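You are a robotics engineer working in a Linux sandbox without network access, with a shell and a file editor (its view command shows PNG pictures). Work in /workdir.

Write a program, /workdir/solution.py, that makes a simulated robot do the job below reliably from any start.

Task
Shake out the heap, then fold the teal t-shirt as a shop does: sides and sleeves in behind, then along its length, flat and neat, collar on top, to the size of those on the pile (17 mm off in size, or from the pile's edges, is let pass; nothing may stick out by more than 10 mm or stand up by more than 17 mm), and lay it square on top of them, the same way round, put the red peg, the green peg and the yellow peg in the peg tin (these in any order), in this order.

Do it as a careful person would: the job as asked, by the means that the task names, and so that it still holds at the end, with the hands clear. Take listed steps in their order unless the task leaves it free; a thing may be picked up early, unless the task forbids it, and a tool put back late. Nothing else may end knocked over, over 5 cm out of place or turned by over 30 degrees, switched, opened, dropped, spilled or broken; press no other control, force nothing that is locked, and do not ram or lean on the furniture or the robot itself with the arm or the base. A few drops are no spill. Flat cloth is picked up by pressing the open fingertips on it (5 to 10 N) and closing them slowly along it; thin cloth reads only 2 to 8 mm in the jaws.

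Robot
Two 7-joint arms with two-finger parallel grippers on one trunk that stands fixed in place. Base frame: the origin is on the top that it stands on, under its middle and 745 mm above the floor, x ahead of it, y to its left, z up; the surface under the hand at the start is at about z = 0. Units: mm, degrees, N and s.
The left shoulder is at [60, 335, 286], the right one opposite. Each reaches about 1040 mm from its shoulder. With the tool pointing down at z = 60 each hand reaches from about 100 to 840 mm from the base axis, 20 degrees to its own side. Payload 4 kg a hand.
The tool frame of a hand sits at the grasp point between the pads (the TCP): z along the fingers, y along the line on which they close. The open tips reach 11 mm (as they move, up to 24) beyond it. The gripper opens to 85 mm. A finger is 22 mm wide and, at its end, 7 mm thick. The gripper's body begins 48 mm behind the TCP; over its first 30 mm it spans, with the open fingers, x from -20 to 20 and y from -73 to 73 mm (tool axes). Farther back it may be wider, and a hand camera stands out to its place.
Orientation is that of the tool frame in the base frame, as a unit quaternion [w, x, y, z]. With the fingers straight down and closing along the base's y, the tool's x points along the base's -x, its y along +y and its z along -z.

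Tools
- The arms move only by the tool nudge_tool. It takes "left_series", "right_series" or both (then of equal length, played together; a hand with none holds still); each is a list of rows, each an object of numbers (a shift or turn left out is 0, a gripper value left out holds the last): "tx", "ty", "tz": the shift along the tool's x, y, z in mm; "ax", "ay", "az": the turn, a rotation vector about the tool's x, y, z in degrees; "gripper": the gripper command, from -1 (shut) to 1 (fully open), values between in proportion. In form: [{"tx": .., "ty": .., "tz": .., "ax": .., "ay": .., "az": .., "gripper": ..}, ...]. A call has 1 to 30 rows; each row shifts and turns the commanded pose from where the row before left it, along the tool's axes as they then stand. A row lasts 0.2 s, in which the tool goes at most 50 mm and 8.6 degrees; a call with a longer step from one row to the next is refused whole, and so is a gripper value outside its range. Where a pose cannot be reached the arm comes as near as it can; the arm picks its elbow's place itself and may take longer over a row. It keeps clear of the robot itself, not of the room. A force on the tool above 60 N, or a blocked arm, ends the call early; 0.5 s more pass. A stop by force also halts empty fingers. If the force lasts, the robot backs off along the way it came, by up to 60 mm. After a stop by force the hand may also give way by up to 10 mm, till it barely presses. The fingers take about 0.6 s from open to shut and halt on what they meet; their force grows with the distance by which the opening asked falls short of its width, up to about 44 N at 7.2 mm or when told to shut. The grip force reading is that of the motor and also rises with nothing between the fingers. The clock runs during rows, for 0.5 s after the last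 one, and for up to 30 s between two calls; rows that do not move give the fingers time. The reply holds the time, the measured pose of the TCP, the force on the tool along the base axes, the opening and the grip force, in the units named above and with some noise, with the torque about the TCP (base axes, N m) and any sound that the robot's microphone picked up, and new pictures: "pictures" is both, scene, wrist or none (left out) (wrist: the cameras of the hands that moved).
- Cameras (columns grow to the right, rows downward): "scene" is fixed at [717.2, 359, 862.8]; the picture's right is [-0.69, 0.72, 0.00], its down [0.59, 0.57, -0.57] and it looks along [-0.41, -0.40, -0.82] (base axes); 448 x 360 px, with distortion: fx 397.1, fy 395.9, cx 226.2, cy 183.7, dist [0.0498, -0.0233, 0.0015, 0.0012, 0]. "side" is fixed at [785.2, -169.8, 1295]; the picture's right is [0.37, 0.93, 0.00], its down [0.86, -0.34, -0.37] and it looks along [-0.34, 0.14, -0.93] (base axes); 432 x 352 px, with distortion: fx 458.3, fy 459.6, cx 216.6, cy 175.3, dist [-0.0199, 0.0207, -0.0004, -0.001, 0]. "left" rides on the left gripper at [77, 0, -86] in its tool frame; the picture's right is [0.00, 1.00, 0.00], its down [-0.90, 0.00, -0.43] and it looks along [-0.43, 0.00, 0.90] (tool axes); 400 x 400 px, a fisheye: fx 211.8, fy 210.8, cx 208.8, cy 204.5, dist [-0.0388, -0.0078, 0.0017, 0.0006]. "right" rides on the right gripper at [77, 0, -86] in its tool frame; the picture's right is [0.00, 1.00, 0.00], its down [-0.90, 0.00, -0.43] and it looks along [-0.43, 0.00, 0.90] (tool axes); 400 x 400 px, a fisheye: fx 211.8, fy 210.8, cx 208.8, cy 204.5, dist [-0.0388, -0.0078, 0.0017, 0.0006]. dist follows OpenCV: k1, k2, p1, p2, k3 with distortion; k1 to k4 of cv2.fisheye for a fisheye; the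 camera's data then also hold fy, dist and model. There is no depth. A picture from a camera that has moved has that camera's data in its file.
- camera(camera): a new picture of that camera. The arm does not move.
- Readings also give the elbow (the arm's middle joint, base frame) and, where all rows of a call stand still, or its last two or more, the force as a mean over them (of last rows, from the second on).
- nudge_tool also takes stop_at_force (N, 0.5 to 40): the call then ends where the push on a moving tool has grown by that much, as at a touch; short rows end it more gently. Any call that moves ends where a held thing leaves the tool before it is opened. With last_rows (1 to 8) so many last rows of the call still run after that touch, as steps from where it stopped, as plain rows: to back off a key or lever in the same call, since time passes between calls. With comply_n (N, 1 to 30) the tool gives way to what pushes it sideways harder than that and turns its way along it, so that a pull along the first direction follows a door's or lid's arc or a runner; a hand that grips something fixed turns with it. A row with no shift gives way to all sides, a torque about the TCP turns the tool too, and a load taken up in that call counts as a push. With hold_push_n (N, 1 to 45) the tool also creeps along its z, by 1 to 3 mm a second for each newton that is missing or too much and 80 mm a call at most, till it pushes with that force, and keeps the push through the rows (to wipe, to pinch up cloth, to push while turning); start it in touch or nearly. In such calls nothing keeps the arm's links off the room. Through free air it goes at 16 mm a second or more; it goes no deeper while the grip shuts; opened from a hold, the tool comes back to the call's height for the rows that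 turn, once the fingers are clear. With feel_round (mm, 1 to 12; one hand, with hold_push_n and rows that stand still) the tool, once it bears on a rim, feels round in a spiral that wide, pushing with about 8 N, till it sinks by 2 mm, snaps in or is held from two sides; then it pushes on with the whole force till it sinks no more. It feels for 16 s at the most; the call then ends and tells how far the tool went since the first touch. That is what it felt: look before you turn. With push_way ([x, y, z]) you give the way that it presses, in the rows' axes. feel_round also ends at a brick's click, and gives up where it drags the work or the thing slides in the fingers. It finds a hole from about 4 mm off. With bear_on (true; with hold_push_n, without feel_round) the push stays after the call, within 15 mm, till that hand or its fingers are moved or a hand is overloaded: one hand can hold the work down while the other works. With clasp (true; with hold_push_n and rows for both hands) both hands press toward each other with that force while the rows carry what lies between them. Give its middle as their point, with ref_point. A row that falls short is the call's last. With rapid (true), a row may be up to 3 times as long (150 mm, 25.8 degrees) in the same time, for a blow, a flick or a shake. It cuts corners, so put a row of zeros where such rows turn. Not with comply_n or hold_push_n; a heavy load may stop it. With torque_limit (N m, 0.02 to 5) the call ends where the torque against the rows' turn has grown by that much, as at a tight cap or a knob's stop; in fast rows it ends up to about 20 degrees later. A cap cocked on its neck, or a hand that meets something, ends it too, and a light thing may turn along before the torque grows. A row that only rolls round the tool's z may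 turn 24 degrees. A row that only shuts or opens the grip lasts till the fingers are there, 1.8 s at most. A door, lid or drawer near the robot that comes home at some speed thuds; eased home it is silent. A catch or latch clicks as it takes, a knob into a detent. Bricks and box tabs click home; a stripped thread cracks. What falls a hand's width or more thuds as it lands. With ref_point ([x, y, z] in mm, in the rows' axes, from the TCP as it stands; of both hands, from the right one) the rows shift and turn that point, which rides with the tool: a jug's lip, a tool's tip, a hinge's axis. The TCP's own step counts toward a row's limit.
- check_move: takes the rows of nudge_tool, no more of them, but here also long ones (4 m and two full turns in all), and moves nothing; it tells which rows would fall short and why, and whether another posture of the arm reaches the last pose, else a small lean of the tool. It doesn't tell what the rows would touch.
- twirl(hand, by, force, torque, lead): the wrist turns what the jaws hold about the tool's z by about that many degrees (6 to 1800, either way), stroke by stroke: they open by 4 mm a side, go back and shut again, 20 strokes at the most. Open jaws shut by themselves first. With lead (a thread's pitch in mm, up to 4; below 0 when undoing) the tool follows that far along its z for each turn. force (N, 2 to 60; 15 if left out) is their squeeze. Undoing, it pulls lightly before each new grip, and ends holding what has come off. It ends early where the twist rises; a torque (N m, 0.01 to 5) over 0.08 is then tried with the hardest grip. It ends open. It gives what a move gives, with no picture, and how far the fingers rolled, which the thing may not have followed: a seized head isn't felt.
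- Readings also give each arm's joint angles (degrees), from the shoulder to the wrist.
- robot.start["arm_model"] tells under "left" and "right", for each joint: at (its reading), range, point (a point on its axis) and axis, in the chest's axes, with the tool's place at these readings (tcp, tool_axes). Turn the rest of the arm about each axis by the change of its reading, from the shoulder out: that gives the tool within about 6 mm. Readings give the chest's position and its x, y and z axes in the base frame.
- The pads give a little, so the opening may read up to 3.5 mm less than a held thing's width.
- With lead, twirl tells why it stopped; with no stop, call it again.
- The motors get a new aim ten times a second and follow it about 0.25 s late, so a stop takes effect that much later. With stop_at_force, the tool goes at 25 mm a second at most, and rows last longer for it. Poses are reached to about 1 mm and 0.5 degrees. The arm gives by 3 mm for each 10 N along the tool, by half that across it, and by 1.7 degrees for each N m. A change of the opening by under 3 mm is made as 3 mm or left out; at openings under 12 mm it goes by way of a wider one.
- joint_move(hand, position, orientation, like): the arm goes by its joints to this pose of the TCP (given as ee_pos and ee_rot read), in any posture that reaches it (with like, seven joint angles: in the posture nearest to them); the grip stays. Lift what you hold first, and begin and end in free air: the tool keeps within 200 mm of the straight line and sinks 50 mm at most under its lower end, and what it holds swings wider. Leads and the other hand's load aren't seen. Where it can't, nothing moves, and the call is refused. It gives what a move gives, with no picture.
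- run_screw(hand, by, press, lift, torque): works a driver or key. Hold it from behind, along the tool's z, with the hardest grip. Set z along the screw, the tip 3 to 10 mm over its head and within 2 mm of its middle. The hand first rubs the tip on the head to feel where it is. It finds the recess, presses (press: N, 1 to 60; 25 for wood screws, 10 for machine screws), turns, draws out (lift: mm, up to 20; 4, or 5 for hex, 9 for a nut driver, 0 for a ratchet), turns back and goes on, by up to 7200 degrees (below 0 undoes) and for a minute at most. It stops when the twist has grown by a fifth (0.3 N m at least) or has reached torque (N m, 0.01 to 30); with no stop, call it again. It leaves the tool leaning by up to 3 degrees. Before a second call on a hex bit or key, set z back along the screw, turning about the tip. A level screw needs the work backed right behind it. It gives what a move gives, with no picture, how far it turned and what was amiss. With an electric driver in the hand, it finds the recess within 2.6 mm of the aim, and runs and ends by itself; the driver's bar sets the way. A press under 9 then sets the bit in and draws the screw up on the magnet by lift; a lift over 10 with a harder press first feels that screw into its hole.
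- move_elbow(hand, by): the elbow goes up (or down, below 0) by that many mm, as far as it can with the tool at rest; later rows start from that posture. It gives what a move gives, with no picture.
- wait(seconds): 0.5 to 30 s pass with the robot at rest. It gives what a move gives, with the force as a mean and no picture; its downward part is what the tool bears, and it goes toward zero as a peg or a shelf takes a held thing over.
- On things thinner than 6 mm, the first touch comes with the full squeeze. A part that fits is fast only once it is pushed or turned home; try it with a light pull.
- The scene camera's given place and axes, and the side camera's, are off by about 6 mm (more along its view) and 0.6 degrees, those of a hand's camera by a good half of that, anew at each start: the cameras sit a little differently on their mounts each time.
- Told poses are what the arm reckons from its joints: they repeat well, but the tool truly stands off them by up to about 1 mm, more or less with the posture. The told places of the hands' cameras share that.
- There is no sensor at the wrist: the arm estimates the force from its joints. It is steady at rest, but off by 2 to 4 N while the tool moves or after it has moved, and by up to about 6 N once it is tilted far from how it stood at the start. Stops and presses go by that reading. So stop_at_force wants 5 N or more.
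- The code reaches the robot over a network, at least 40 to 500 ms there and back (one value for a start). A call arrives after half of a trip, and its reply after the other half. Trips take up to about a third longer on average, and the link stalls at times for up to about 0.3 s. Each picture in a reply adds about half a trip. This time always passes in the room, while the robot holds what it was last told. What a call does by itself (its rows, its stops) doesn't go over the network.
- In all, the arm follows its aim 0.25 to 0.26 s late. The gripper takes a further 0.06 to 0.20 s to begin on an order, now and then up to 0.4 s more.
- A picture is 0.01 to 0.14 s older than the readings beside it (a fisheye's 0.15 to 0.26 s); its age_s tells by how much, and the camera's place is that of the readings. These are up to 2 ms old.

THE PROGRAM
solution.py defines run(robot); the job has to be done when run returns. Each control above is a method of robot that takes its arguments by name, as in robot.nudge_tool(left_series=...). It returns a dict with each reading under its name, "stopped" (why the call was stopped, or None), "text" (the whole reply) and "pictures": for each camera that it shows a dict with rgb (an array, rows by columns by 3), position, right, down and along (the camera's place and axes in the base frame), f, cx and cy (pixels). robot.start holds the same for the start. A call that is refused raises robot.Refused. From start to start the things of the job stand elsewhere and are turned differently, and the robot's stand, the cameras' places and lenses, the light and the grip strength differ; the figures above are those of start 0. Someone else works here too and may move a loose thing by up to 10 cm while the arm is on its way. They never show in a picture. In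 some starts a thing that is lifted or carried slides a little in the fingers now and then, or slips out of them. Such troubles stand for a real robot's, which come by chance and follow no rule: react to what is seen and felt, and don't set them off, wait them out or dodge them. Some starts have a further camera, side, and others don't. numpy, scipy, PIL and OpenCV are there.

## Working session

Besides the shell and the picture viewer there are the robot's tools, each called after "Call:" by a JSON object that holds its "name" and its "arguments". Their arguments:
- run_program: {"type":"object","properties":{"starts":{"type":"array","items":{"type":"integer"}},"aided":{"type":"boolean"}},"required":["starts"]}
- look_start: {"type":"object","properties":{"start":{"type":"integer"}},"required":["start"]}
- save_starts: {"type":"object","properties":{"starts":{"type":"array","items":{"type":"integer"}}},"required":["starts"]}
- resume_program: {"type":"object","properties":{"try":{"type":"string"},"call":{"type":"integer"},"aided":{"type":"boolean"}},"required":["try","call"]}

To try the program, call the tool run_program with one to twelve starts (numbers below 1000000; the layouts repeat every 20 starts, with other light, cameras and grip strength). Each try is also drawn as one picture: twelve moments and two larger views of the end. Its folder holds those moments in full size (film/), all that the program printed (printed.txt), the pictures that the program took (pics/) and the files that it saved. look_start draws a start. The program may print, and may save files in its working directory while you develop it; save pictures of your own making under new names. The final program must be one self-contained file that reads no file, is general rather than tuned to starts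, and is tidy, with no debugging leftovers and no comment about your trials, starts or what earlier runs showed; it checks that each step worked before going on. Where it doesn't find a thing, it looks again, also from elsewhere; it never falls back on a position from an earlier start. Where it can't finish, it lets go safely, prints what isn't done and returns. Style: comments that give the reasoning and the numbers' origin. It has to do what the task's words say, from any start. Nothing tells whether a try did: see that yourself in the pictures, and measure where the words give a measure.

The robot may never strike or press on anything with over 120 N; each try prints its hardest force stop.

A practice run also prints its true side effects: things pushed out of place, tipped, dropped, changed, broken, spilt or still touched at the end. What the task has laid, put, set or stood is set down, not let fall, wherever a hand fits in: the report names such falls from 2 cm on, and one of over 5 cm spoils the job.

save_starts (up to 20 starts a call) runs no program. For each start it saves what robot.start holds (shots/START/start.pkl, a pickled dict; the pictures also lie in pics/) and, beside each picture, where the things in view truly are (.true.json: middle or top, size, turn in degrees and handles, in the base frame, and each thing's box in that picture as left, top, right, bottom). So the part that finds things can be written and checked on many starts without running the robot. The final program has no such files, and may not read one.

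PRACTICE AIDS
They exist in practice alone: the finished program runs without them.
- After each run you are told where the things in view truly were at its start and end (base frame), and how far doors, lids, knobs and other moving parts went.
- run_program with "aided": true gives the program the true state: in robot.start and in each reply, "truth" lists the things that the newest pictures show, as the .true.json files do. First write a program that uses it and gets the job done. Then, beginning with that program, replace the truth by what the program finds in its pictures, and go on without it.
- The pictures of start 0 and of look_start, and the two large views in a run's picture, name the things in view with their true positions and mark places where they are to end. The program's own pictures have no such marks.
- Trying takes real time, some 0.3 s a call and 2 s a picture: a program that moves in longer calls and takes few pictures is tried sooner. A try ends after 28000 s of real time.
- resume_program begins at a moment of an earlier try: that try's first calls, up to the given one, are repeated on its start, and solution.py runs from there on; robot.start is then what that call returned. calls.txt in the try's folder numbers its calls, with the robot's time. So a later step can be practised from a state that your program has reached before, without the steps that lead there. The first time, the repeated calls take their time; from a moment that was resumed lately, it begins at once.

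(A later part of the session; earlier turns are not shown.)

```bash
cd /workdir && cat src/g_fold.py src/h_job.py dev/harness.py dev/e4.py
```

```text
# ------------------------------------------------------------------ folding

PILE_TOP = 51.0


class Folder(Opener):

    def find_pile(self):
        """From straight above, where the pile's sides do not show."""
        pink = largest(agreed([flatten(p, PILE_TOP) for p in self.pictures], lambda rgb: coloured(rgb, 'pink')))
        found = pile_top(self.view_from_above(MAP[pink].mean(0)), PILE_TOP) if pink.any() else None
        if found is None:
            raise Trouble('the pile was not found')
        self.pile, self.length, self.width = found

    def view_from_above(self, xy, z=340):
        now = self.arms.goal['right']
        legs = [shifted(now, dz=max(0, 200 - now[2])), (eased('right', pose(xy - [60, 0], z)), 85)]
        return balanced(self.arms.move({'right': legs}, pictures='wrist')['pictures']['right'])

    def turn_over(self, grips, across, radii, ends, height, lean):
        """Carry the pinched edge over its fold.

        across is the way from the edge to the fold and on, radii the cloth
        between each hand and the fold, ends how far each hand travels.
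        """
        path = []
        for angle in np.arange(22.5, 181, 22.5):
            share = (1 - way(angle)[0]) / 2
            poses = {}
            for hand, p in grips.items():
                tip = p[:3] + tip_reach(0) * pointing(p)
                r = radii[hand]
                # Under the circle round the fold, so that the cloth never pulls.
                rise = min(0.9 * r * way(angle)[1], 0.8 * r * (1 - abs(way(angle)[0])) + 30 * way(angle)[1])
                tip += np.r_[across * ends[hand] * share, rise + height * share ** 0.5]
                q = pose(tip, 0, p[3], p[4:] - across * lean * angle / 180)
                q[:3] = tip - tip_reach(0) * pointing(q)
                q = eased(hand, q)
                q[:3] = tip - tip_reach(0) * pointing(q)
                poses[hand] = q
            path.append(poses)
        self.carry(path, step=30)
        self.check_grip()

    def fold_side(self, frame, side, line):
        """Fold one side over so that its fold lies line mm from the middle."""
        out = way(frame.heading + 90 * side)

        def candidates(places):
            for u, extra in places:
                edge = self.shirt.edge(frame.at(u, 0), out)
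                for bite in (9, 15, 21):
                    spot = Spot(frame.at(u, side * (edge - bite)), bearing(out))
                    yield 20 * self.table.cramped(spot.xy, spot.outward, 40) + bite + extra - 0.3 * edge, spot

        near = min(candidates([(22, 0), (34, 6), (50, 20)]), key=lambda c: c[0])[1]
        if V.get('hem_along'):
            edge = self.shirt.edge(frame.at(22, 0), out)
            start = frame.at(60, side * (edge - 14))
            near = Spot(start - (self.shirt.edge(start, -way(frame.heading), 90) - 9) * way(frame.heading), frame.heading + 180)
        far = min(candidates([(u, 0.15 * abs(u - V.get('sleeve', 325))) for u in range(280, 371, 10)]), key=lambda c: c[0])[1]
        held = min((dict(zip(order, (near, far))) for order in (HANDS, HANDS[::-1])),
                   key=lambda held: sum(spot.pose(hand)[1] for hand, spot in held.items())
                   + 10 * (held[HANDS[side < 0]] is near))
        pinned = V.get('pinned', True)
        grips = self.pinch(held, pinned=pinned)
        self.check_grip()
        radii, ends = {}, {}
        for hand, spot in held.items():
            now = side * frame.local(grips[hand][:2] + tip_reach(0) * pointing(grips[hand])[:2])[1]
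            was = side * frame.local(spot.xy)[1] - (0 if spot is near and V.get('hem_along') else spot.opening / 2)
            radii[hand] = was - line
            ends[hand] = now - (line - radii[hand] + V.get('loop', 8))
        print('side', side, line, radii, ends)
        self.turn_over(grips, -out, radii, ends, V.get('height', 18), V.get('lean', 40))
        self.release(opening=30)

    def strip_edges(self, frame, side, places=(30, 90, 150, 210, 270, 330, 375)):
        return np.array([self.shirt.edge(frame.at(u, 0), way(frame.heading + 90 * side)) for u in places])

    def fold_sides(self, frame):
        half = self.width / 2 - 2
        first = V.get('first', -1)
        self.fold_side(frame, first, half)
        self.look(z=6)
        print('edges', self.strip_edges(frame, 1).round(), self.strip_edges(frame, -1).round())
        done = np.median(self.strip_edges(frame, first))
        self.fold_side(frame, -first, np.clip(2 * half - done, half - 15, half + 15))
        self.look(z=8)
        print('edges', self.strip_edges(frame, 1).round(), self.strip_edges(frame, -1).round())

    def end_spots(self, frame, end, opening, bite, floor, v=70):
        """The two corners at one end of the strip or the folded shirt."""
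        out = end * way(frame.heading)
        spots = {}
        for hand in HANDS:
            start = frame.at(0, SIDE[hand] * v)
            spots[hand] = Spot(start + (self.shirt.edge(start, out) - bite) * out, bearing(out), opening, floor=floor)
        return spots

    def fold_length(self, frame):
        frame, length, width = package(self.shirt.mask, frame.heading)
        print('strip', frame.origin, frame.heading, length, width)
        end = 1 if V['final'] == 'F1' else -1
        spots = self.end_spots(frame, end, 46 if end > 0 else 40, 14 if end > 0 else 9, 1.5, 72)
        grips = self.pinch(spots, pinned=V.get('pinned', True))
        self.check_grip()
        loop = V.get('loop2', 16)
        line = length / 2 - self.length + (loop if end > 0 else 0)
        radii, ends = {}, {}
        for hand, spot in spots.items():
            now = end * frame.local(grips[hand][:2] + tip_reach(0) * pointing(grips[hand])[:2])[0]
            was = end * frame.local(spot.xy)[0] - spot.opening / 2
            radii[hand] = was - end * line
            ends[hand] = now - (end * line - radii[hand] + (0 if end > 0 else loop))
        print('length', line, radii, ends)
        self.turn_over(grips, -end * way(frame.heading), radii, ends, 22, V.get('lean2', 15))
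        self.release(opening=30)
        self.look(z=15)
        return frame.heading

    def transfer(self, heading):
        frame, length, width = package(self.shirt.mask, heading)
        print('package', frame.origin, frame.heading, length, width)
        final = V['final']
        end = -1 if final == 'F2' else 1
        opening = V.get('wide', 56) if final != 'F3' else 68
        bite = opening / 2 - 12
        spots = self.end_spots(frame, end, opening, bite, 3, V.get('v', 68))
        grips = self.pinch(spots, self.pile.heading - frame.heading)
        self.check_grip()
        half = np.linalg.norm(grips['left'][:2] - grips['right'][:2]) / 2
        toward = -1 if final == 'F3' else 1

        def over(place, u, z, lean=0):
            turn = place.heading - frame.heading
            poses = {}
            for hand in HANDS:
                tip = np.r_[place.at(u, SIDE[hand] * half), z]
                q = pose(tip, z, grips[hand][3] + turn, lean * way(place.heading) - SIDE[hand] * 6 * way(place.heading + 90))
                q[:3] = tip - tip_reach(0) * pointing(q)
                q = eased(hand, q)
                q[:3] = tip - tip_reach(0) * pointing(q)
                poses[hand] = q
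            return poses

        hang = length - bite - opening / 2 + 8
        start = end * (length / 2 - bite)
        last = toward * (self.length / 2 - bite - opening / 2 + V.get('drag', 5))
        first = -toward * (self.length / 2 + 0)
        lean = {'F1': 0, 'F2': -30, 'F3': 15}[final]
        self.carry([over(frame, start - end * 25, 50), over(frame, start - end * hang * 0.8, hang + 5),
                    over(frame, start - end * hang * 0.8, hang + PILE_TOP + 45),
                    over(self.pile, first, hang + PILE_TOP + 45)], step=35)
        self.check_grip()
        self.carry([over(self.pile, first, hang + PILE_TOP - 5),
                    over(self.pile, first + toward * 45, hang + PILE_TOP - 25),
                    over(self.pile, last - toward * 25, PILE_TOP + 35, lean),
                    over(self.pile, last, PILE_TOP + 12, lean)], step=25)
        self.check_grip()
        self.release(opening=40)


class Job(Folder):

    def survey(self):
        """Bring both cameras over the heap, and choose the lane."""
        pictures = [balanced(p) for p in self.robot.start['pictures'].values()]
        teal = [flatten(p, 30) for p in pictures]
        votes = sum((coloured(rgb, 'teal') & valid).astype(int) for rgb, valid in teal)
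        heap = largest(morph(votes >= min(2, votes.max()), cv2.MORPH_OPEN, 6))
        y = np.clip(MAP[heap].mean(0)[1], -250, 250) if votes.any() and heap.any() else 0.0
        apart = {hand: pose([400, y + SIDE[hand] * 210], 380, self.arms.goal[hand][3]) for hand in HANDS}
        self.carry([apart])
        for hand in HANDS:
            self.arms.repose(hand, pose(apart[hand], 380))
        self.look(y)
        self.lane = self.table.lane()
        print('lane', self.lane.origin, self.lane.heading)

# ======== dev harness
import os, sys, time, pickle, traceback
def START(): return int(os.getcwd().split('start')[-1].split('_')[0])
V = {}
class Spy:
    def __init__(s, robot):
        s.r = robot; s.start = robot.start; s.Refused = robot.Refused; s.t0 = time.time(); s.n = 0; s.truth = {}; s.clock = 0
        s.take(robot.start)
    def take(s, rep):
        for x in rep.get('truth', []) or []:
            if 'centre' in x: s.truth[x['name']] = x
    def __getattr__(s, name):
        f = getattr(s.r, name)
        def g(**kw):
            if s.clock > V.get('limit', 9999): raise SystemError('sim time limit')
            rep = f(**kw); s.n += 1; s.take(rep)
            if 'clock' in rep:
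                s.clock = rep['clock']
                n = max([len(v) for k, v in kw.items() if k.endswith('series')] + [0])
                fr = sys._getframe(1)
                while fr.f_code.co_name in ('move', 'carry'): fr = fr.f_back
                print(f"   #{s.n} {time.time()-s.t0:.0f}/{rep['clock']:.1f} {fr.f_code.co_name} n{n} " + ' '.join(
                    f"{h[0].upper()}{np.round(rep[h+'_ee_pos']).astype(int).tolist()} w{rep[h+'_gripper_width']} f{np.round(rep[h+'_wrist_force']).astype(int).tolist()} j{np.round(rep[h+'_joint angles'])[[2,5,6]].astype(int).tolist()} e{round(rep[h+'_elbow'][2])}".replace(', ', ',') for h in HANDS)
                    + (' STOP ' + str(rep['stopped']) if rep['stopped'] else '')
                    + ''.join(' |' + l for l in rep['text'].split('\n') if not l.startswith(('clock', 'left_', 'right_', 'chest', 'left joints', 'right joints', 'truth')))[:300])
            return rep
        return g
SPY = None
_snaps = [0]
def keep(tag, pictures, **more):
    _snaps[0] += 1
    t = SPY.truth.get('teal t-shirt')
    print('SNAP', _snaps[0], tag, t and str({k: (np.array(v).astype(int).tolist() if k != 'lies_open' else v) for k, v in t.items() if k in ('top_z', 'own_corners', 'corners', 'lies_open', 'neck')}).replace(', ', ','))
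    pickle.dump(dict(tag=tag, pictures=list(pictures), truth=dict(SPY.truth), call=SPY.n, **more), open(f'snap_{_snaps[0]:03d}_{tag}.pkl', 'wb'))
_last = ['start']
def traced(cls, *names):
    for name in names:
        def make(f, name):
            def g(self, *a, **k):
                _last[0] = name; return f(self, *a, **k)
            return g
        setattr(cls, name, make(getattr(cls, name), name))
def snapping(cls):
    look = cls.look
    def g(self, y=None, z=4.0):
        out = look(self, y, z)
        more = {}
        if V.get('scene') and _last[0].startswith('fold'): more = {'scene': self.robot.camera(camera='scene')['pictures']['scene']}
        keep(_last[0].replace('_', ''), [self.arms.read['pictures'][h] for h in HANDS], yc=self.lane.at(211, 0)[1] if y is None else y, more=more, lane=self.lane and (self.lane.origin, self.lane.heading), z=z)
        return out
    cls.look = g
def harness(main):
    def run(robot):
        global SPY
        out = sys.stdout; sys.stdout = open('log.txt', 'w', buffering=1)
        np.set_printoptions(legacy='1.25', precision=1, suppress=True)
        SPY = Spy(robot); err = None
        try: main(SPY)
        except Exception: traceback.print_exc(file=sys.stdout); err = traceback.format_exc()[-200:]
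        sys.stdout = out
        print('real', round(time.time() - SPY.t0), err or '')
    return run

traced(Job, 'tip_pass', 'hem_pass', 'abandon', 'fold_side', 'fold_length', 'transfer')
snapping(Job)
def oblique(J, xy, tag):
    A = J.arms
    A.move({'right': [shifted(A.goal['right'], dz=60), (eased('right', pose(xy + [40, -170], 170, -90, (0, 25))), 85)]}, pictures='wrist')
    keep(tag, [A.read['pictures']['right']])
def main(robot):
    S = START(); V.update(dict(scene=1, limit=420, passes=9), **VARIANTS[S]); print(V)
    J = Job(robot); J.survey(); J.find_pile(); print('pile', J.pile.origin, J.pile.heading, J.length, J.width)
    J.pile.heading = wrap(J.pile.heading, 180)
    frame = J.open_shirt()
    J.fold_sides(frame)
    heading = J.fold_length(frame)
    J.transfer(heading)
    J.arms.move({'left': [shifted(J.arms.goal['left'], dz=100), pose([420, J.pile.origin[1] + 330], 330)]})
    p = J.view_from_above(J.pile.origin)
    keep('pile', [p], more={c: robot.camera(camera=c)['pictures'][c] for c in ('scene',)})
    oblique(J, J.pile.origin, 'oblique')
VARIANTS = {
 0: dict(final='F1'), 1: dict(final='F2', push=1), 2: dict(final='F3', hem_along=1), 3: dict(final='F1', push=1, hem_along=1),
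 4: dict(final='F2', pinned=False), 5: dict(final='F3', push=1, lean=20), 6: dict(final='F1', lean=55, height=24, sleeve=360),
 7: dict(final='F2', hem_along=1, lean=25), 8: dict(final='F3', push=1), 9: dict(final='F1', push=1, pinned=False, wide=70),
 12: dict(final='F1', lean=20, height=12), 14: dict(final='F2', sleeve=360, wide=70)}
run = harness(main)
```

```bash
cd /workdir; cat dev/rows.py dev/fin.py dev/lays.py dev/fake.py dev/lg.sh /tmp/fk1.py; ls runs | head -60
```

```text
"""one row of top views a start: rows.py run starts width [tags]"""
import sys
sys.path[:0]=['/workdir/dev']
from lays import *
run,starts,w=sys.argv[1],sys.argv[2].split(','),int(sys.argv[3]); tags=sys.argv[4].split(',') if len(sys.argv)>4 else None
rows=[]
for s in starts:
    ims=[]
    for f in load(f'/workdir/runs/{run}_start{s}/snap*.pkl'):
        tag=f.split('_')[-1][:-4]
        if tag in('start','pile','oblique') or (tags and tag not in tags): continue
        d,sh,im,px=tile(f); ims.append(crop(im,d,f,str(d['truth'].get('teal t-shirt',{}).get('lies_open',''))))
    rows.append(ims)
n=min(max(map(len,rows)),1900//w); out=[]
for r in rows: out+=r+[np.zeros((300,330,3),np.uint8)]*(-len(r)%n)
cv2.imwrite('/workdir/view/a.png',grid(out,n,w,int(w*300/330)))
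"""fin.py run starts tags: close-ups. ortho for top views, raw for oblique, scene crop with 'scene:tag'"""
import sys
sys.path[:0]=['/workdir/dev']
from lays import *
run,starts,tags=sys.argv[1],sys.argv[2].split(','),sys.argv[3].split(','); W=int(sys.argv[4]) if len(sys.argv)>4 else 380
def bright(im):
    m=coloured(im[...,::-1].copy(),'teal'); g=150/max(40,np.median(im[...,1][m])) if m.any() else 1
    return np.clip(im*g,0,255).astype(np.uint8)
ims=[]
for s in starts:
    for tag in tags:
        cam,_,tg=tag.rpartition(':')
        fs=load(f'/workdir/runs/{run}_start{s}/snap*_{tg}.pkl')
        if not fs: ims.append(np.zeros((W,W,3),np.uint8)); continue
        f=fs[-1]; d=pickle.load(open(f,'rb')); t=d['truth']['teal t-shirt']; c=np.mean(t['corners'],0)
        if cam:
            p=d['more'][cam]; u,v=project(p,c); r=p['f']*190/np.linalg.norm(c-p['position'])
            im=cv2.warpAffine(p['rgb'][...,::-1],np.array([[W/2/r,0,W/2-u*W/2/r],[0,W/2/r,W/2-v*W/2/r]]),(W,W),flags=cv2.INTER_CUBIC)
        elif tg.startswith('oblique'):
            p=d['pictures'][0]; u,v=project(p,c); r=135
            im=cv2.warpAffine(p['rgb'][...,::-1],np.array([[W/2/r,0,W/2-u*W/2/r],[0,W/2/r,W/2-v*W/2/r]]),(W,W),flags=cv2.INTER_CUBIC)
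        else:
            R=235 if tg in('foldside','hempass') else 160; z=68 if c[2]>40 else 10
            g=np.stack(np.meshgrid(np.linspace(-R,R,W)+c[0],np.linspace(-R,R,W)+c[1],indexing='ij'),-1)
            im=np.mean([flatten(balanced(p),z,g)[0] for p in d['pictures']],0).astype(np.uint8)[...,::-1].copy()
            px=lambda p:(int((p[1]-c[1]+R)/2/R*W),int((p[0]-c[0]+R)/2/R*W))
            if c[2]>40:
                k=d['truth']['folded pink t-shirt']; F=Frame(k['centre'][:2],k['yaw']-90)
                cv2.polylines(im,[np.array([px(p) for p in F.at(np.array([1,1,-1,-1])*114.5,np.array([1,-1,-1,1])*94.5)])],True,(255,255,255),1)
            for q,col in zip(t['own_corners']+[t['neck']],[(0,0,255)]*2+[(255,0,0)]*2+[(255,255,255)]): cv2.circle(im,px(q),3,col,-1)
            for q in t['corners']: cv2.drawMarker(im,px(q),(0,255,255),0,7)
        im=bright(im); cv2.putText(im,f"{s} {tag} top{t['top_z']:.0f}",(3,15),0,0.5,(0,0,0),2); ims.append(im)
n=len(tags)*max(1,1900//W//len(tags))
cv2.imwrite('/workdir/view/a.png',grid(ims,n,W,W))
import sys,glob,pickle
sys.path[:0]=['/workdir/dev','/workdir/src']
from sheet import grid
exec(''.join(open(f).read() for f in sorted(glob.glob('/workdir/src/[a-z]_*.py'))))
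def load(p):
    fs=sum([glob.glob(q) for q in p.split(',')],[])
    return sorted(fs,key=lambda f:(f.split('/')[-2].split('_')[0],int(f.split('/')[-2].split('start')[1].split('_')[0]),f))
def tile(f,draw=True):
    d=pickle.load(open(f,'rb')); d['pictures']=[balanced(p) for p in d['pictures']]; sh=Shirt(d['pictures'])
    (a,va),(b,vb)=sh.views[0],sh.views[-1]
    w=np.clip((MAP[...,1]-d['yc'])/60+.5,0.001,.999)*va; w2=(1-w)*vb+1e-6
    im=((a*w[...,None]+b*w2[...,None])/(w+w2)[...,None]).astype(np.uint8)[...,::-1].copy()
    t=d['truth'].get('teal t-shirt')
    px=lambda p:(int((p[1]-MAP_Y[0])/CELL),int((p[0]-MAP_X[0])/CELL))
    if draw and t:
        for c,col in zip(t['own_corners']+[t['neck']],[(0,0,255)]*2+[(255,0,0)]*2+[(255,255,255)]): cv2.circle(im,px(c),3,col,-1)
    return d,sh,im,px
def crop(im,d,f,txt=''):
    j=px0=int((d['yc']+20-MAP_Y[0])/CELL); im=im[55:355,max(0,j-165):max(0,j-165)+330].copy()
    cv2.putText(im,f.split('/')[-2].split('_start')[1]+' '+f.split('/')[-1][6:-4]+' '+txt,(3,15),0,0.5,(0,0,0),3)
    cv2.putText(im,f.split('/')[-2].split('_start')[1]+' '+f.split('/')[-1][6:-4]+' '+txt,(3,15),0,0.5,(0,255,255),1); return im
if __name__=='__main__':
    ims=[]
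    for f in load(sys.argv[1]):
        d,sh,im,px=tile(f); ims.append(crop(im,d,f,str(d['truth'].get('teal t-shirt',{}).get('lies_open',''))))
    w=int(sys.argv[3]); cv2.imwrite('/workdir/view/a.png',grid(ims,int(sys.argv[2]),w,int(w*300/330)))
"""kinematic stand-in, only to catch crashes: poses follow the rows, pictures are replayed"""
import pickle, json, numpy as np, os, sys
from scipy.spatial.transform import Rotation as R
class Fake:
    class Refused(Exception): pass
    def __init__(s, S, pics=None):
        s.start = pickle.load(open(f'/workdir/shots/{S}/start.pkl', 'rb')); s.pics = pics or s.start['pictures']
        s.start['truth'] = json.load(open(f'/workdir/shots/{S}/pics/000_scene.true.json'))['things']
        s.st = dict(s.start)
    def out(s):
        s.st['pictures'] = s.pics() if callable(s.pics) else s.pics; s.st['text'] = ''; return dict(s.st)
    def camera(s, camera): return {'pictures': s.out()['pictures']}
    def wait(s, seconds): s.st['clock'] += seconds; return s.out()
    def joint_move(s, hand, position, orientation, like=None):
        s.st[hand + '_ee_pos'] = position; s.st[hand + '_ee_rot'] = orientation; return s.out()
    def nudge_tool(s, rapid=False, **kw):
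        n = 0
        for h in ('left', 'right'):
            rows = kw.get(h + '_series')
            if not rows: continue
            assert len(rows) <= 30 and n in (0, len(rows)); n = len(rows); json.dumps(rows)
            p = np.array(s.st[h + '_ee_pos']); w, x, y, z = s.st[h + '_ee_rot']; r = R.from_quat([x, y, z, w])
            for row in rows:
                t = np.array([row.get(k, 0) for k in ('tx', 'ty', 'tz')]); a = np.array([row.get(k, 0) for k in ('ax', 'ay', 'az')])
                assert np.linalg.norm(t) <= (150 if rapid else 50) and np.linalg.norm(a) <= (25.8 if rapid else 8.6), row
                p = p + r.apply(t); r = r * R.from_rotvec(a, degrees=True)
                if 'gripper' in row: s.st[h + '_gripper_width'] = max(3.5, (row['gripper'] + 1) * 42.5)
            x, y, z, w = r.as_quat(); s.st[h + '_ee_pos'] = p.tolist(); s.st[h + '_ee_rot'] = [w, x, y, z]
        s.st['clock'] += n * .2 + .5
        return s.out()
if __name__ == '__main__':
    S = int(sys.argv[1]); os.makedirs(f'/tmp/fk/x_start{S}', exist_ok=True); os.chdir(f'/tmp/fk/x_start{S}')
    sys.path.insert(0, '/workdir'); import solution
    solution.run(Fake(S % 20))
#!/bin/bash
# lg.sh run start [from to]
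sed -n "${3:-1},${4:-9999}p" /workdir/runs/$1_start$2/log.txt | sed -E 's/^ +//; s/ [0-9]+\/([0-9]+)\.[0-9]/ \1/; s/ \|$//; s/\(the readings are from after the stop\)//; s/; the commanded pose is now the measured one//g' | cut -c1-${W:-250}
import sys,os,pickle,glob
sys.path[:0]=['/workdir','/workdir/dev']
from fake import Fake
import solution as S
start=int(sys.argv[1]); seq=sys.argv[2].split(',')
os.makedirs(f'/tmp/fk/x_start{start}',exist_ok=True); os.chdir(f'/tmp/fk/x_start{start}')
L=lambda n: pickle.load(open(glob.glob(f'/workdir/runs/004_start{n.split(":")[0]}/snap_0{n.split(":")[1]}*')[0],'rb'))['pictures']
F=Fake(start); it=iter(seq); cur=[None]; nt=F.nudge_tool
def nudge(**kw):
    if kw.get('pictures')=='wrist':
        n=next(it,seq[-1]); p=L(n); F.pics=dict(F.start['pictures'],left=p[0],right=p[-1])
    return nt(**kw)
F.nudge_tool=nudge
S.run(F)
002_start3
003_start1
003_start2
003_start3
003_start4
003_start5
003_start6
004_start0
004_start1
004_start12
004_start14
004_start2
004_start3
004_start4
004_start5
004_start6
004_start7
004_start8
004_start9
005_start0
005_start1
005_start12
005_start14
005_start2
005_start3
005_start4
005_start5
005_start6
005_start7
005_start8
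005_start9
```

View /workdir/start0/pics/000_scene.png

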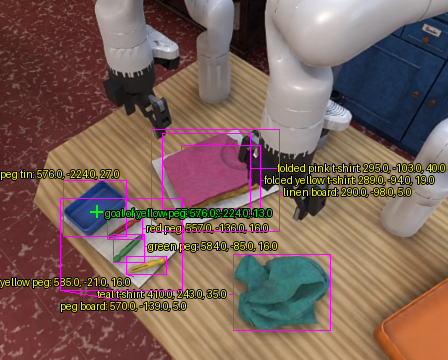

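```bash
cd /workdir && python3 dev/rows.py 005 0,1,2,3,4,5 210 && cp view/a.png view/b.png && python3 dev/rows.py 005 6,7,8,9,12,14 210 && cp view/a.png view/c.png; python3 dev/rows.py 004 0,1,2,3,4,5,6,7,8,9,12,14 210
```

```text
Traceback (most recent call last):
  File "/workdir/dev/rows.py", line 12, in <module>
    d,sh,im,px=tile(f); ims.append(crop(im,d,f,str(d['truth'].get('teal t-shirt',{}).get('lies_open',''))))
               ~~~~^^^
  File "/workdir/dev/lays.py", line 11, in tile
    w=np.clip((MAP[...,1]-d['yc'])/60+.5,0.001,.999)*va; w2=(1-w)*vb+1e-6
                          ~^^^^^^
KeyError: 'yc'
```

View /workdir/view/b.png

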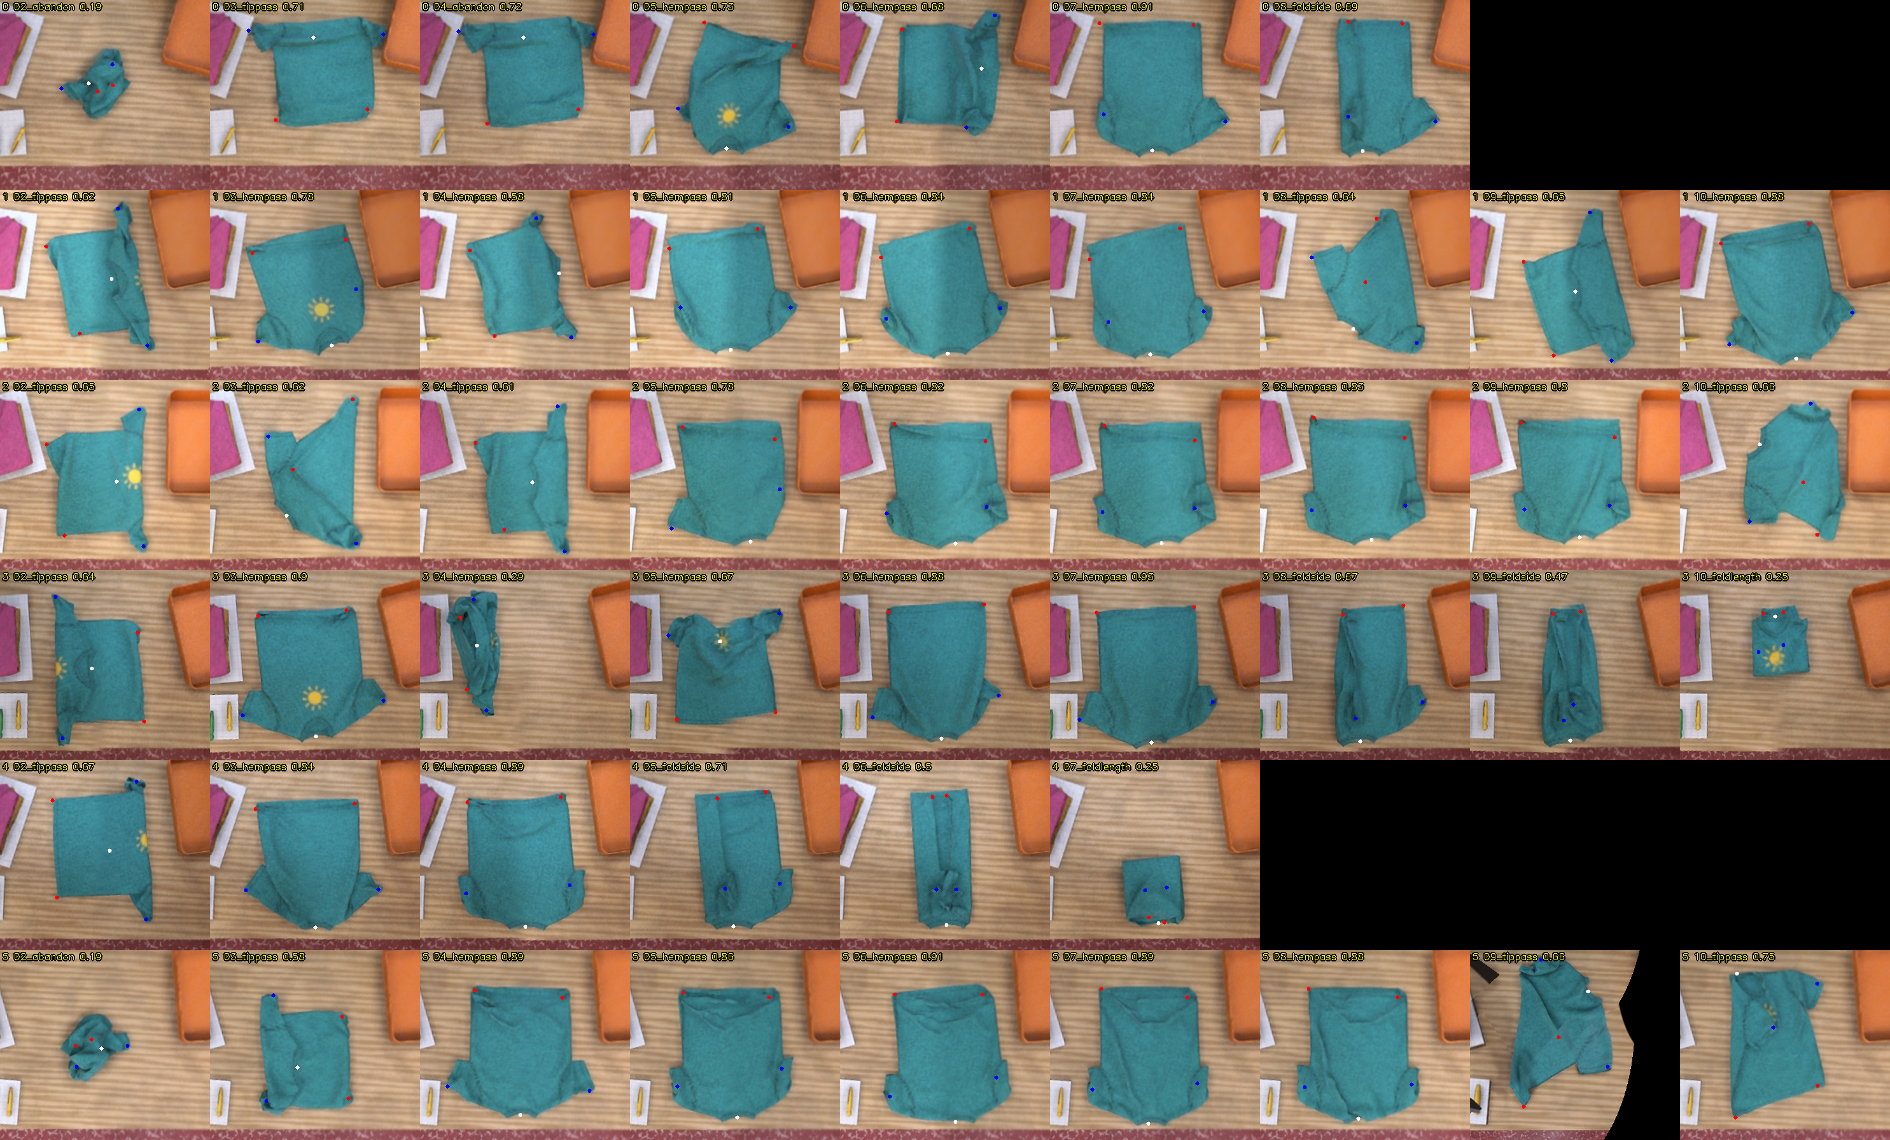

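View /workdir/view/c.png

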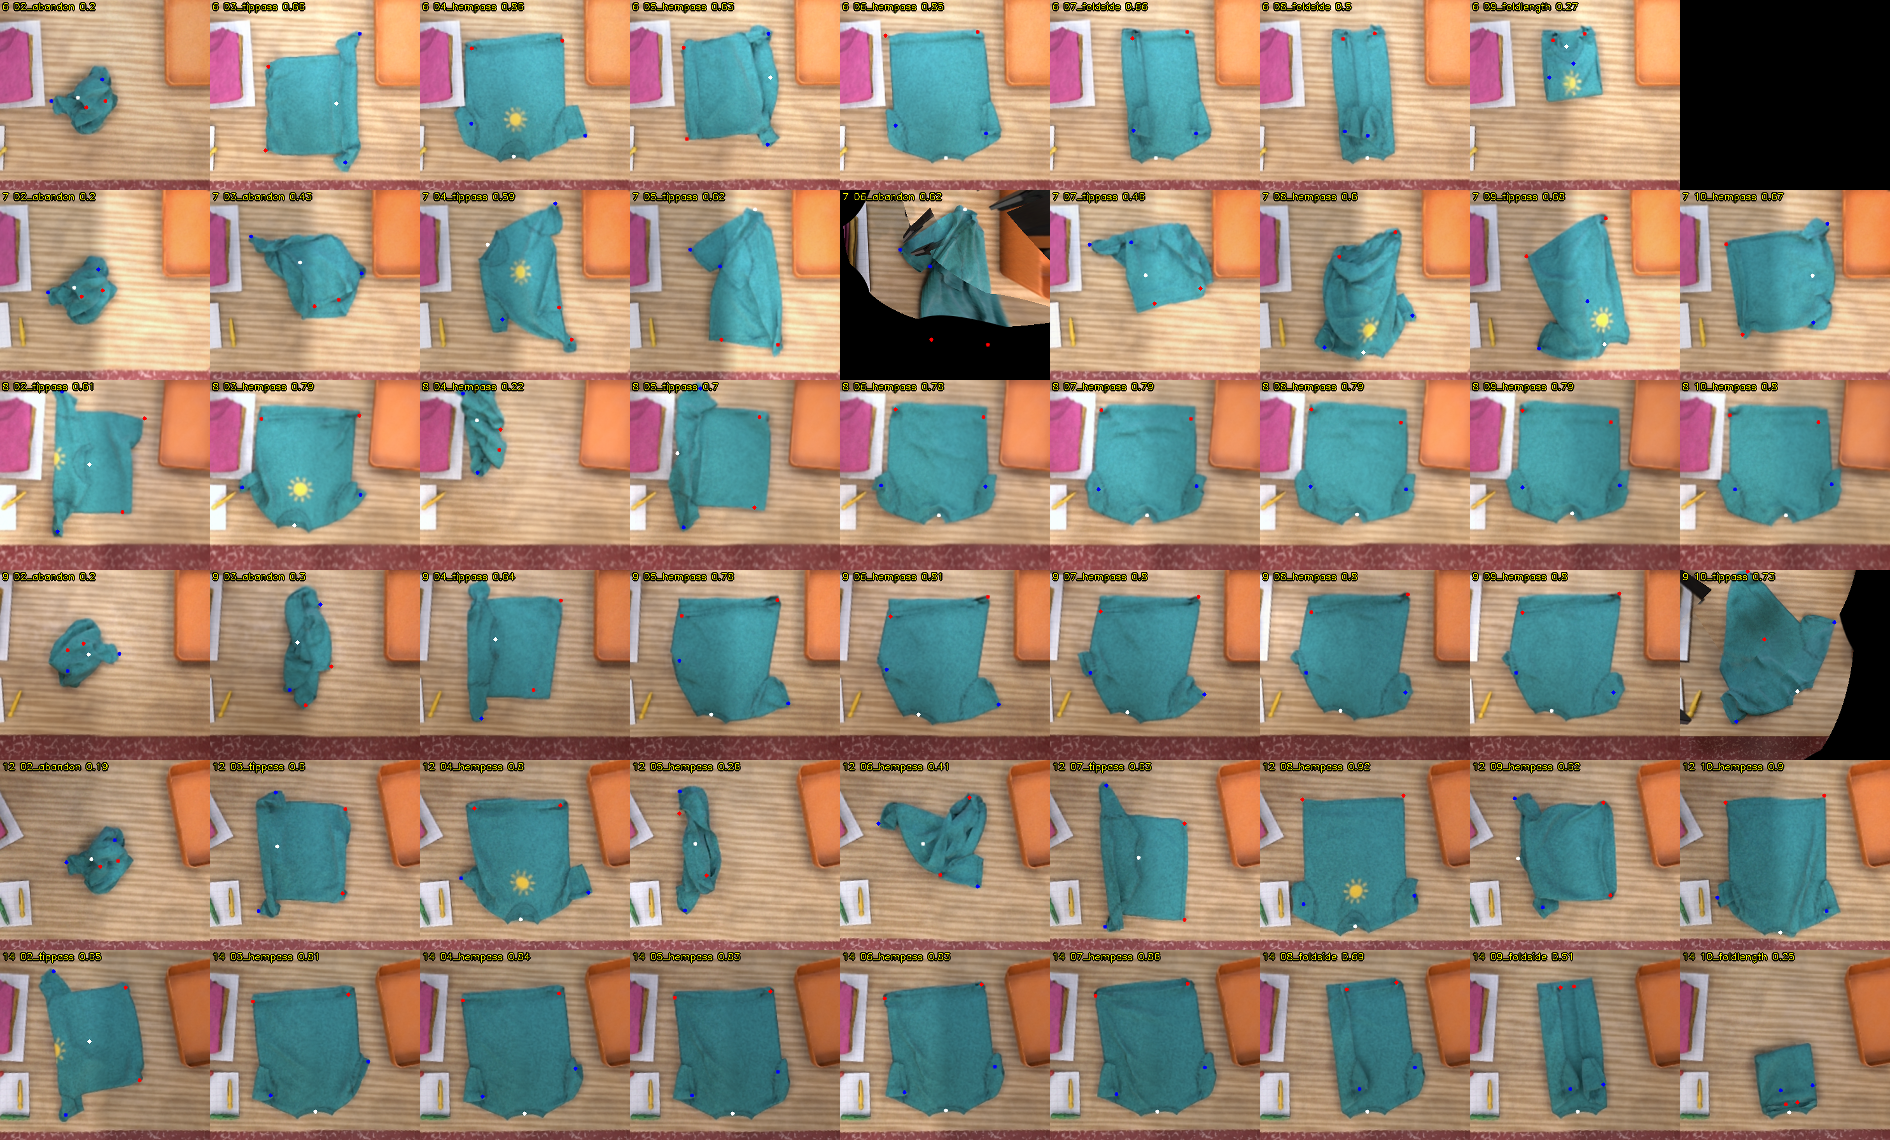

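View /workdir/view/a.png

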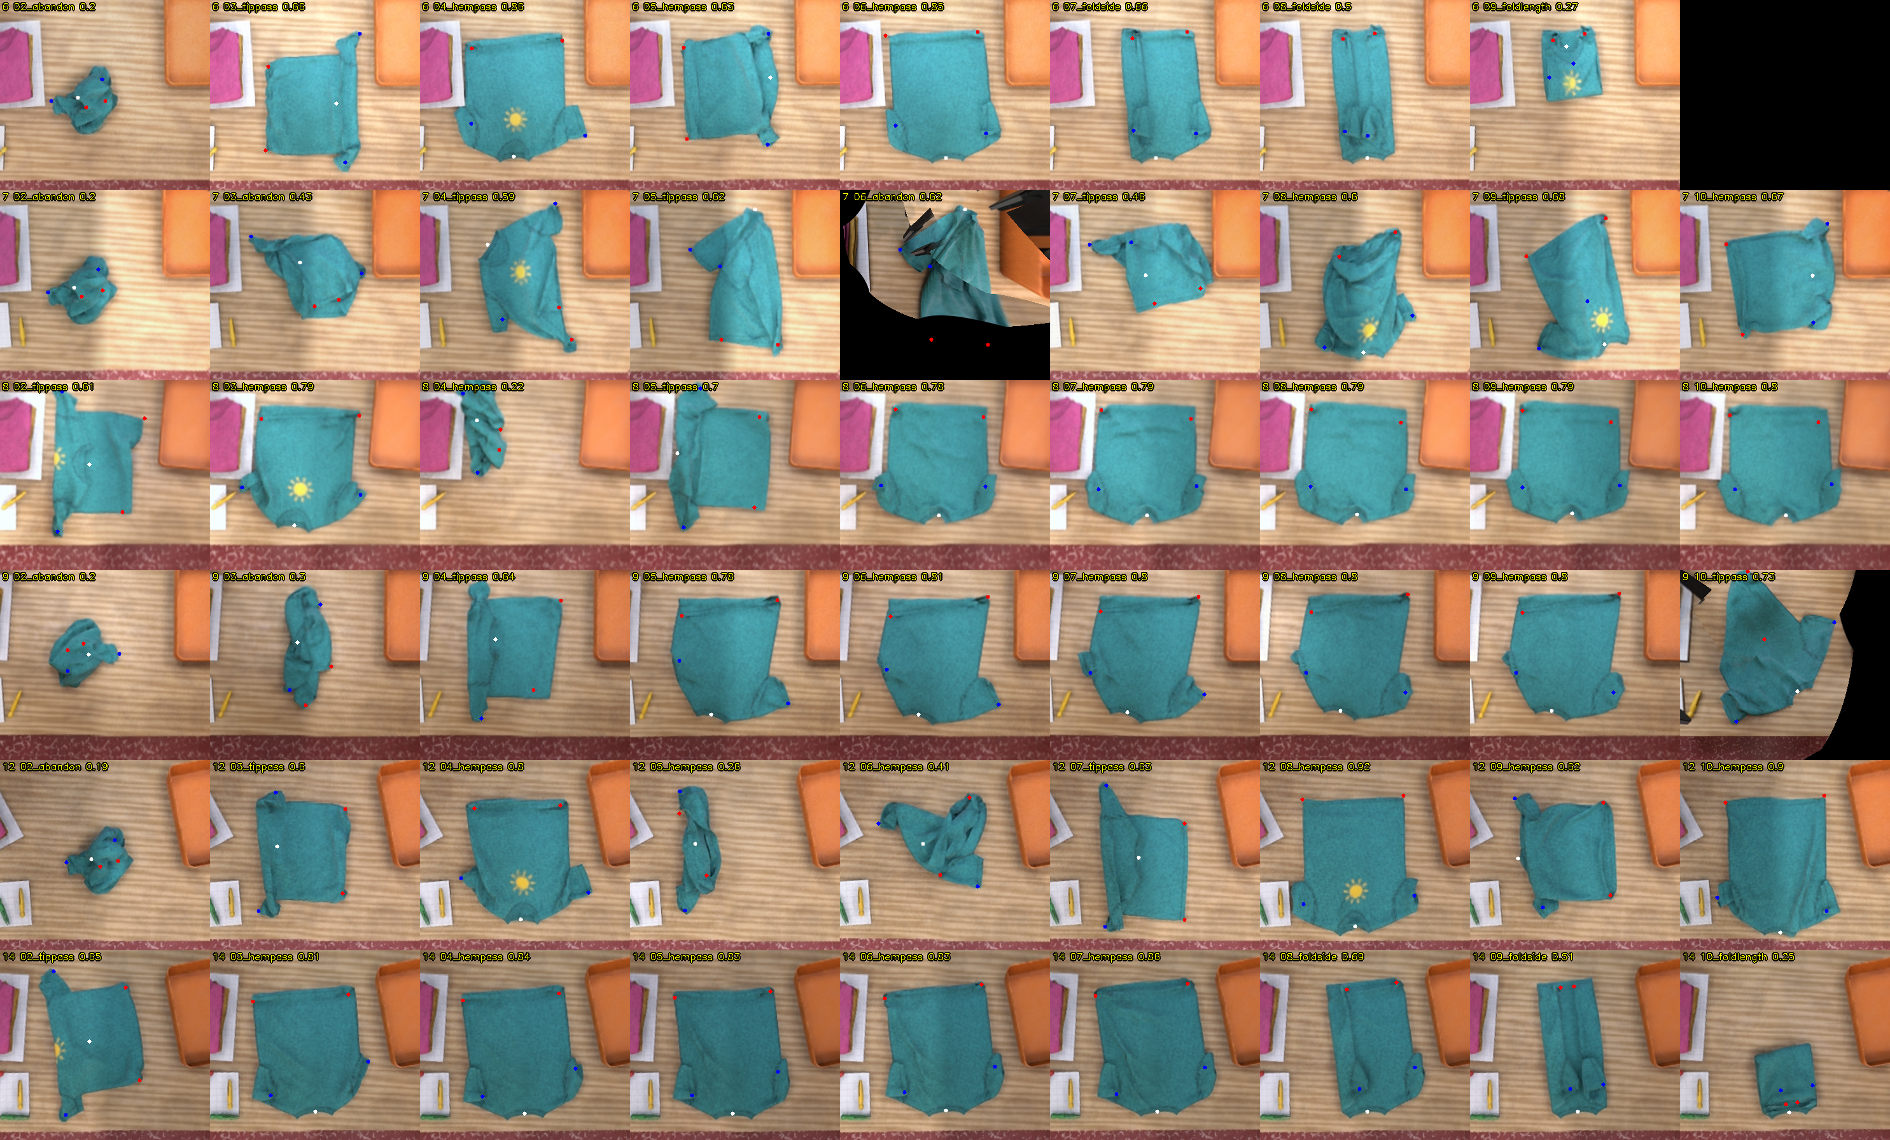

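```bash
cd /workdir && python3 dev/fin.py 005 3,6,4,14 foldside,foldlength,pile,oblique,scene:pile 380
```

```text
(no output)
```

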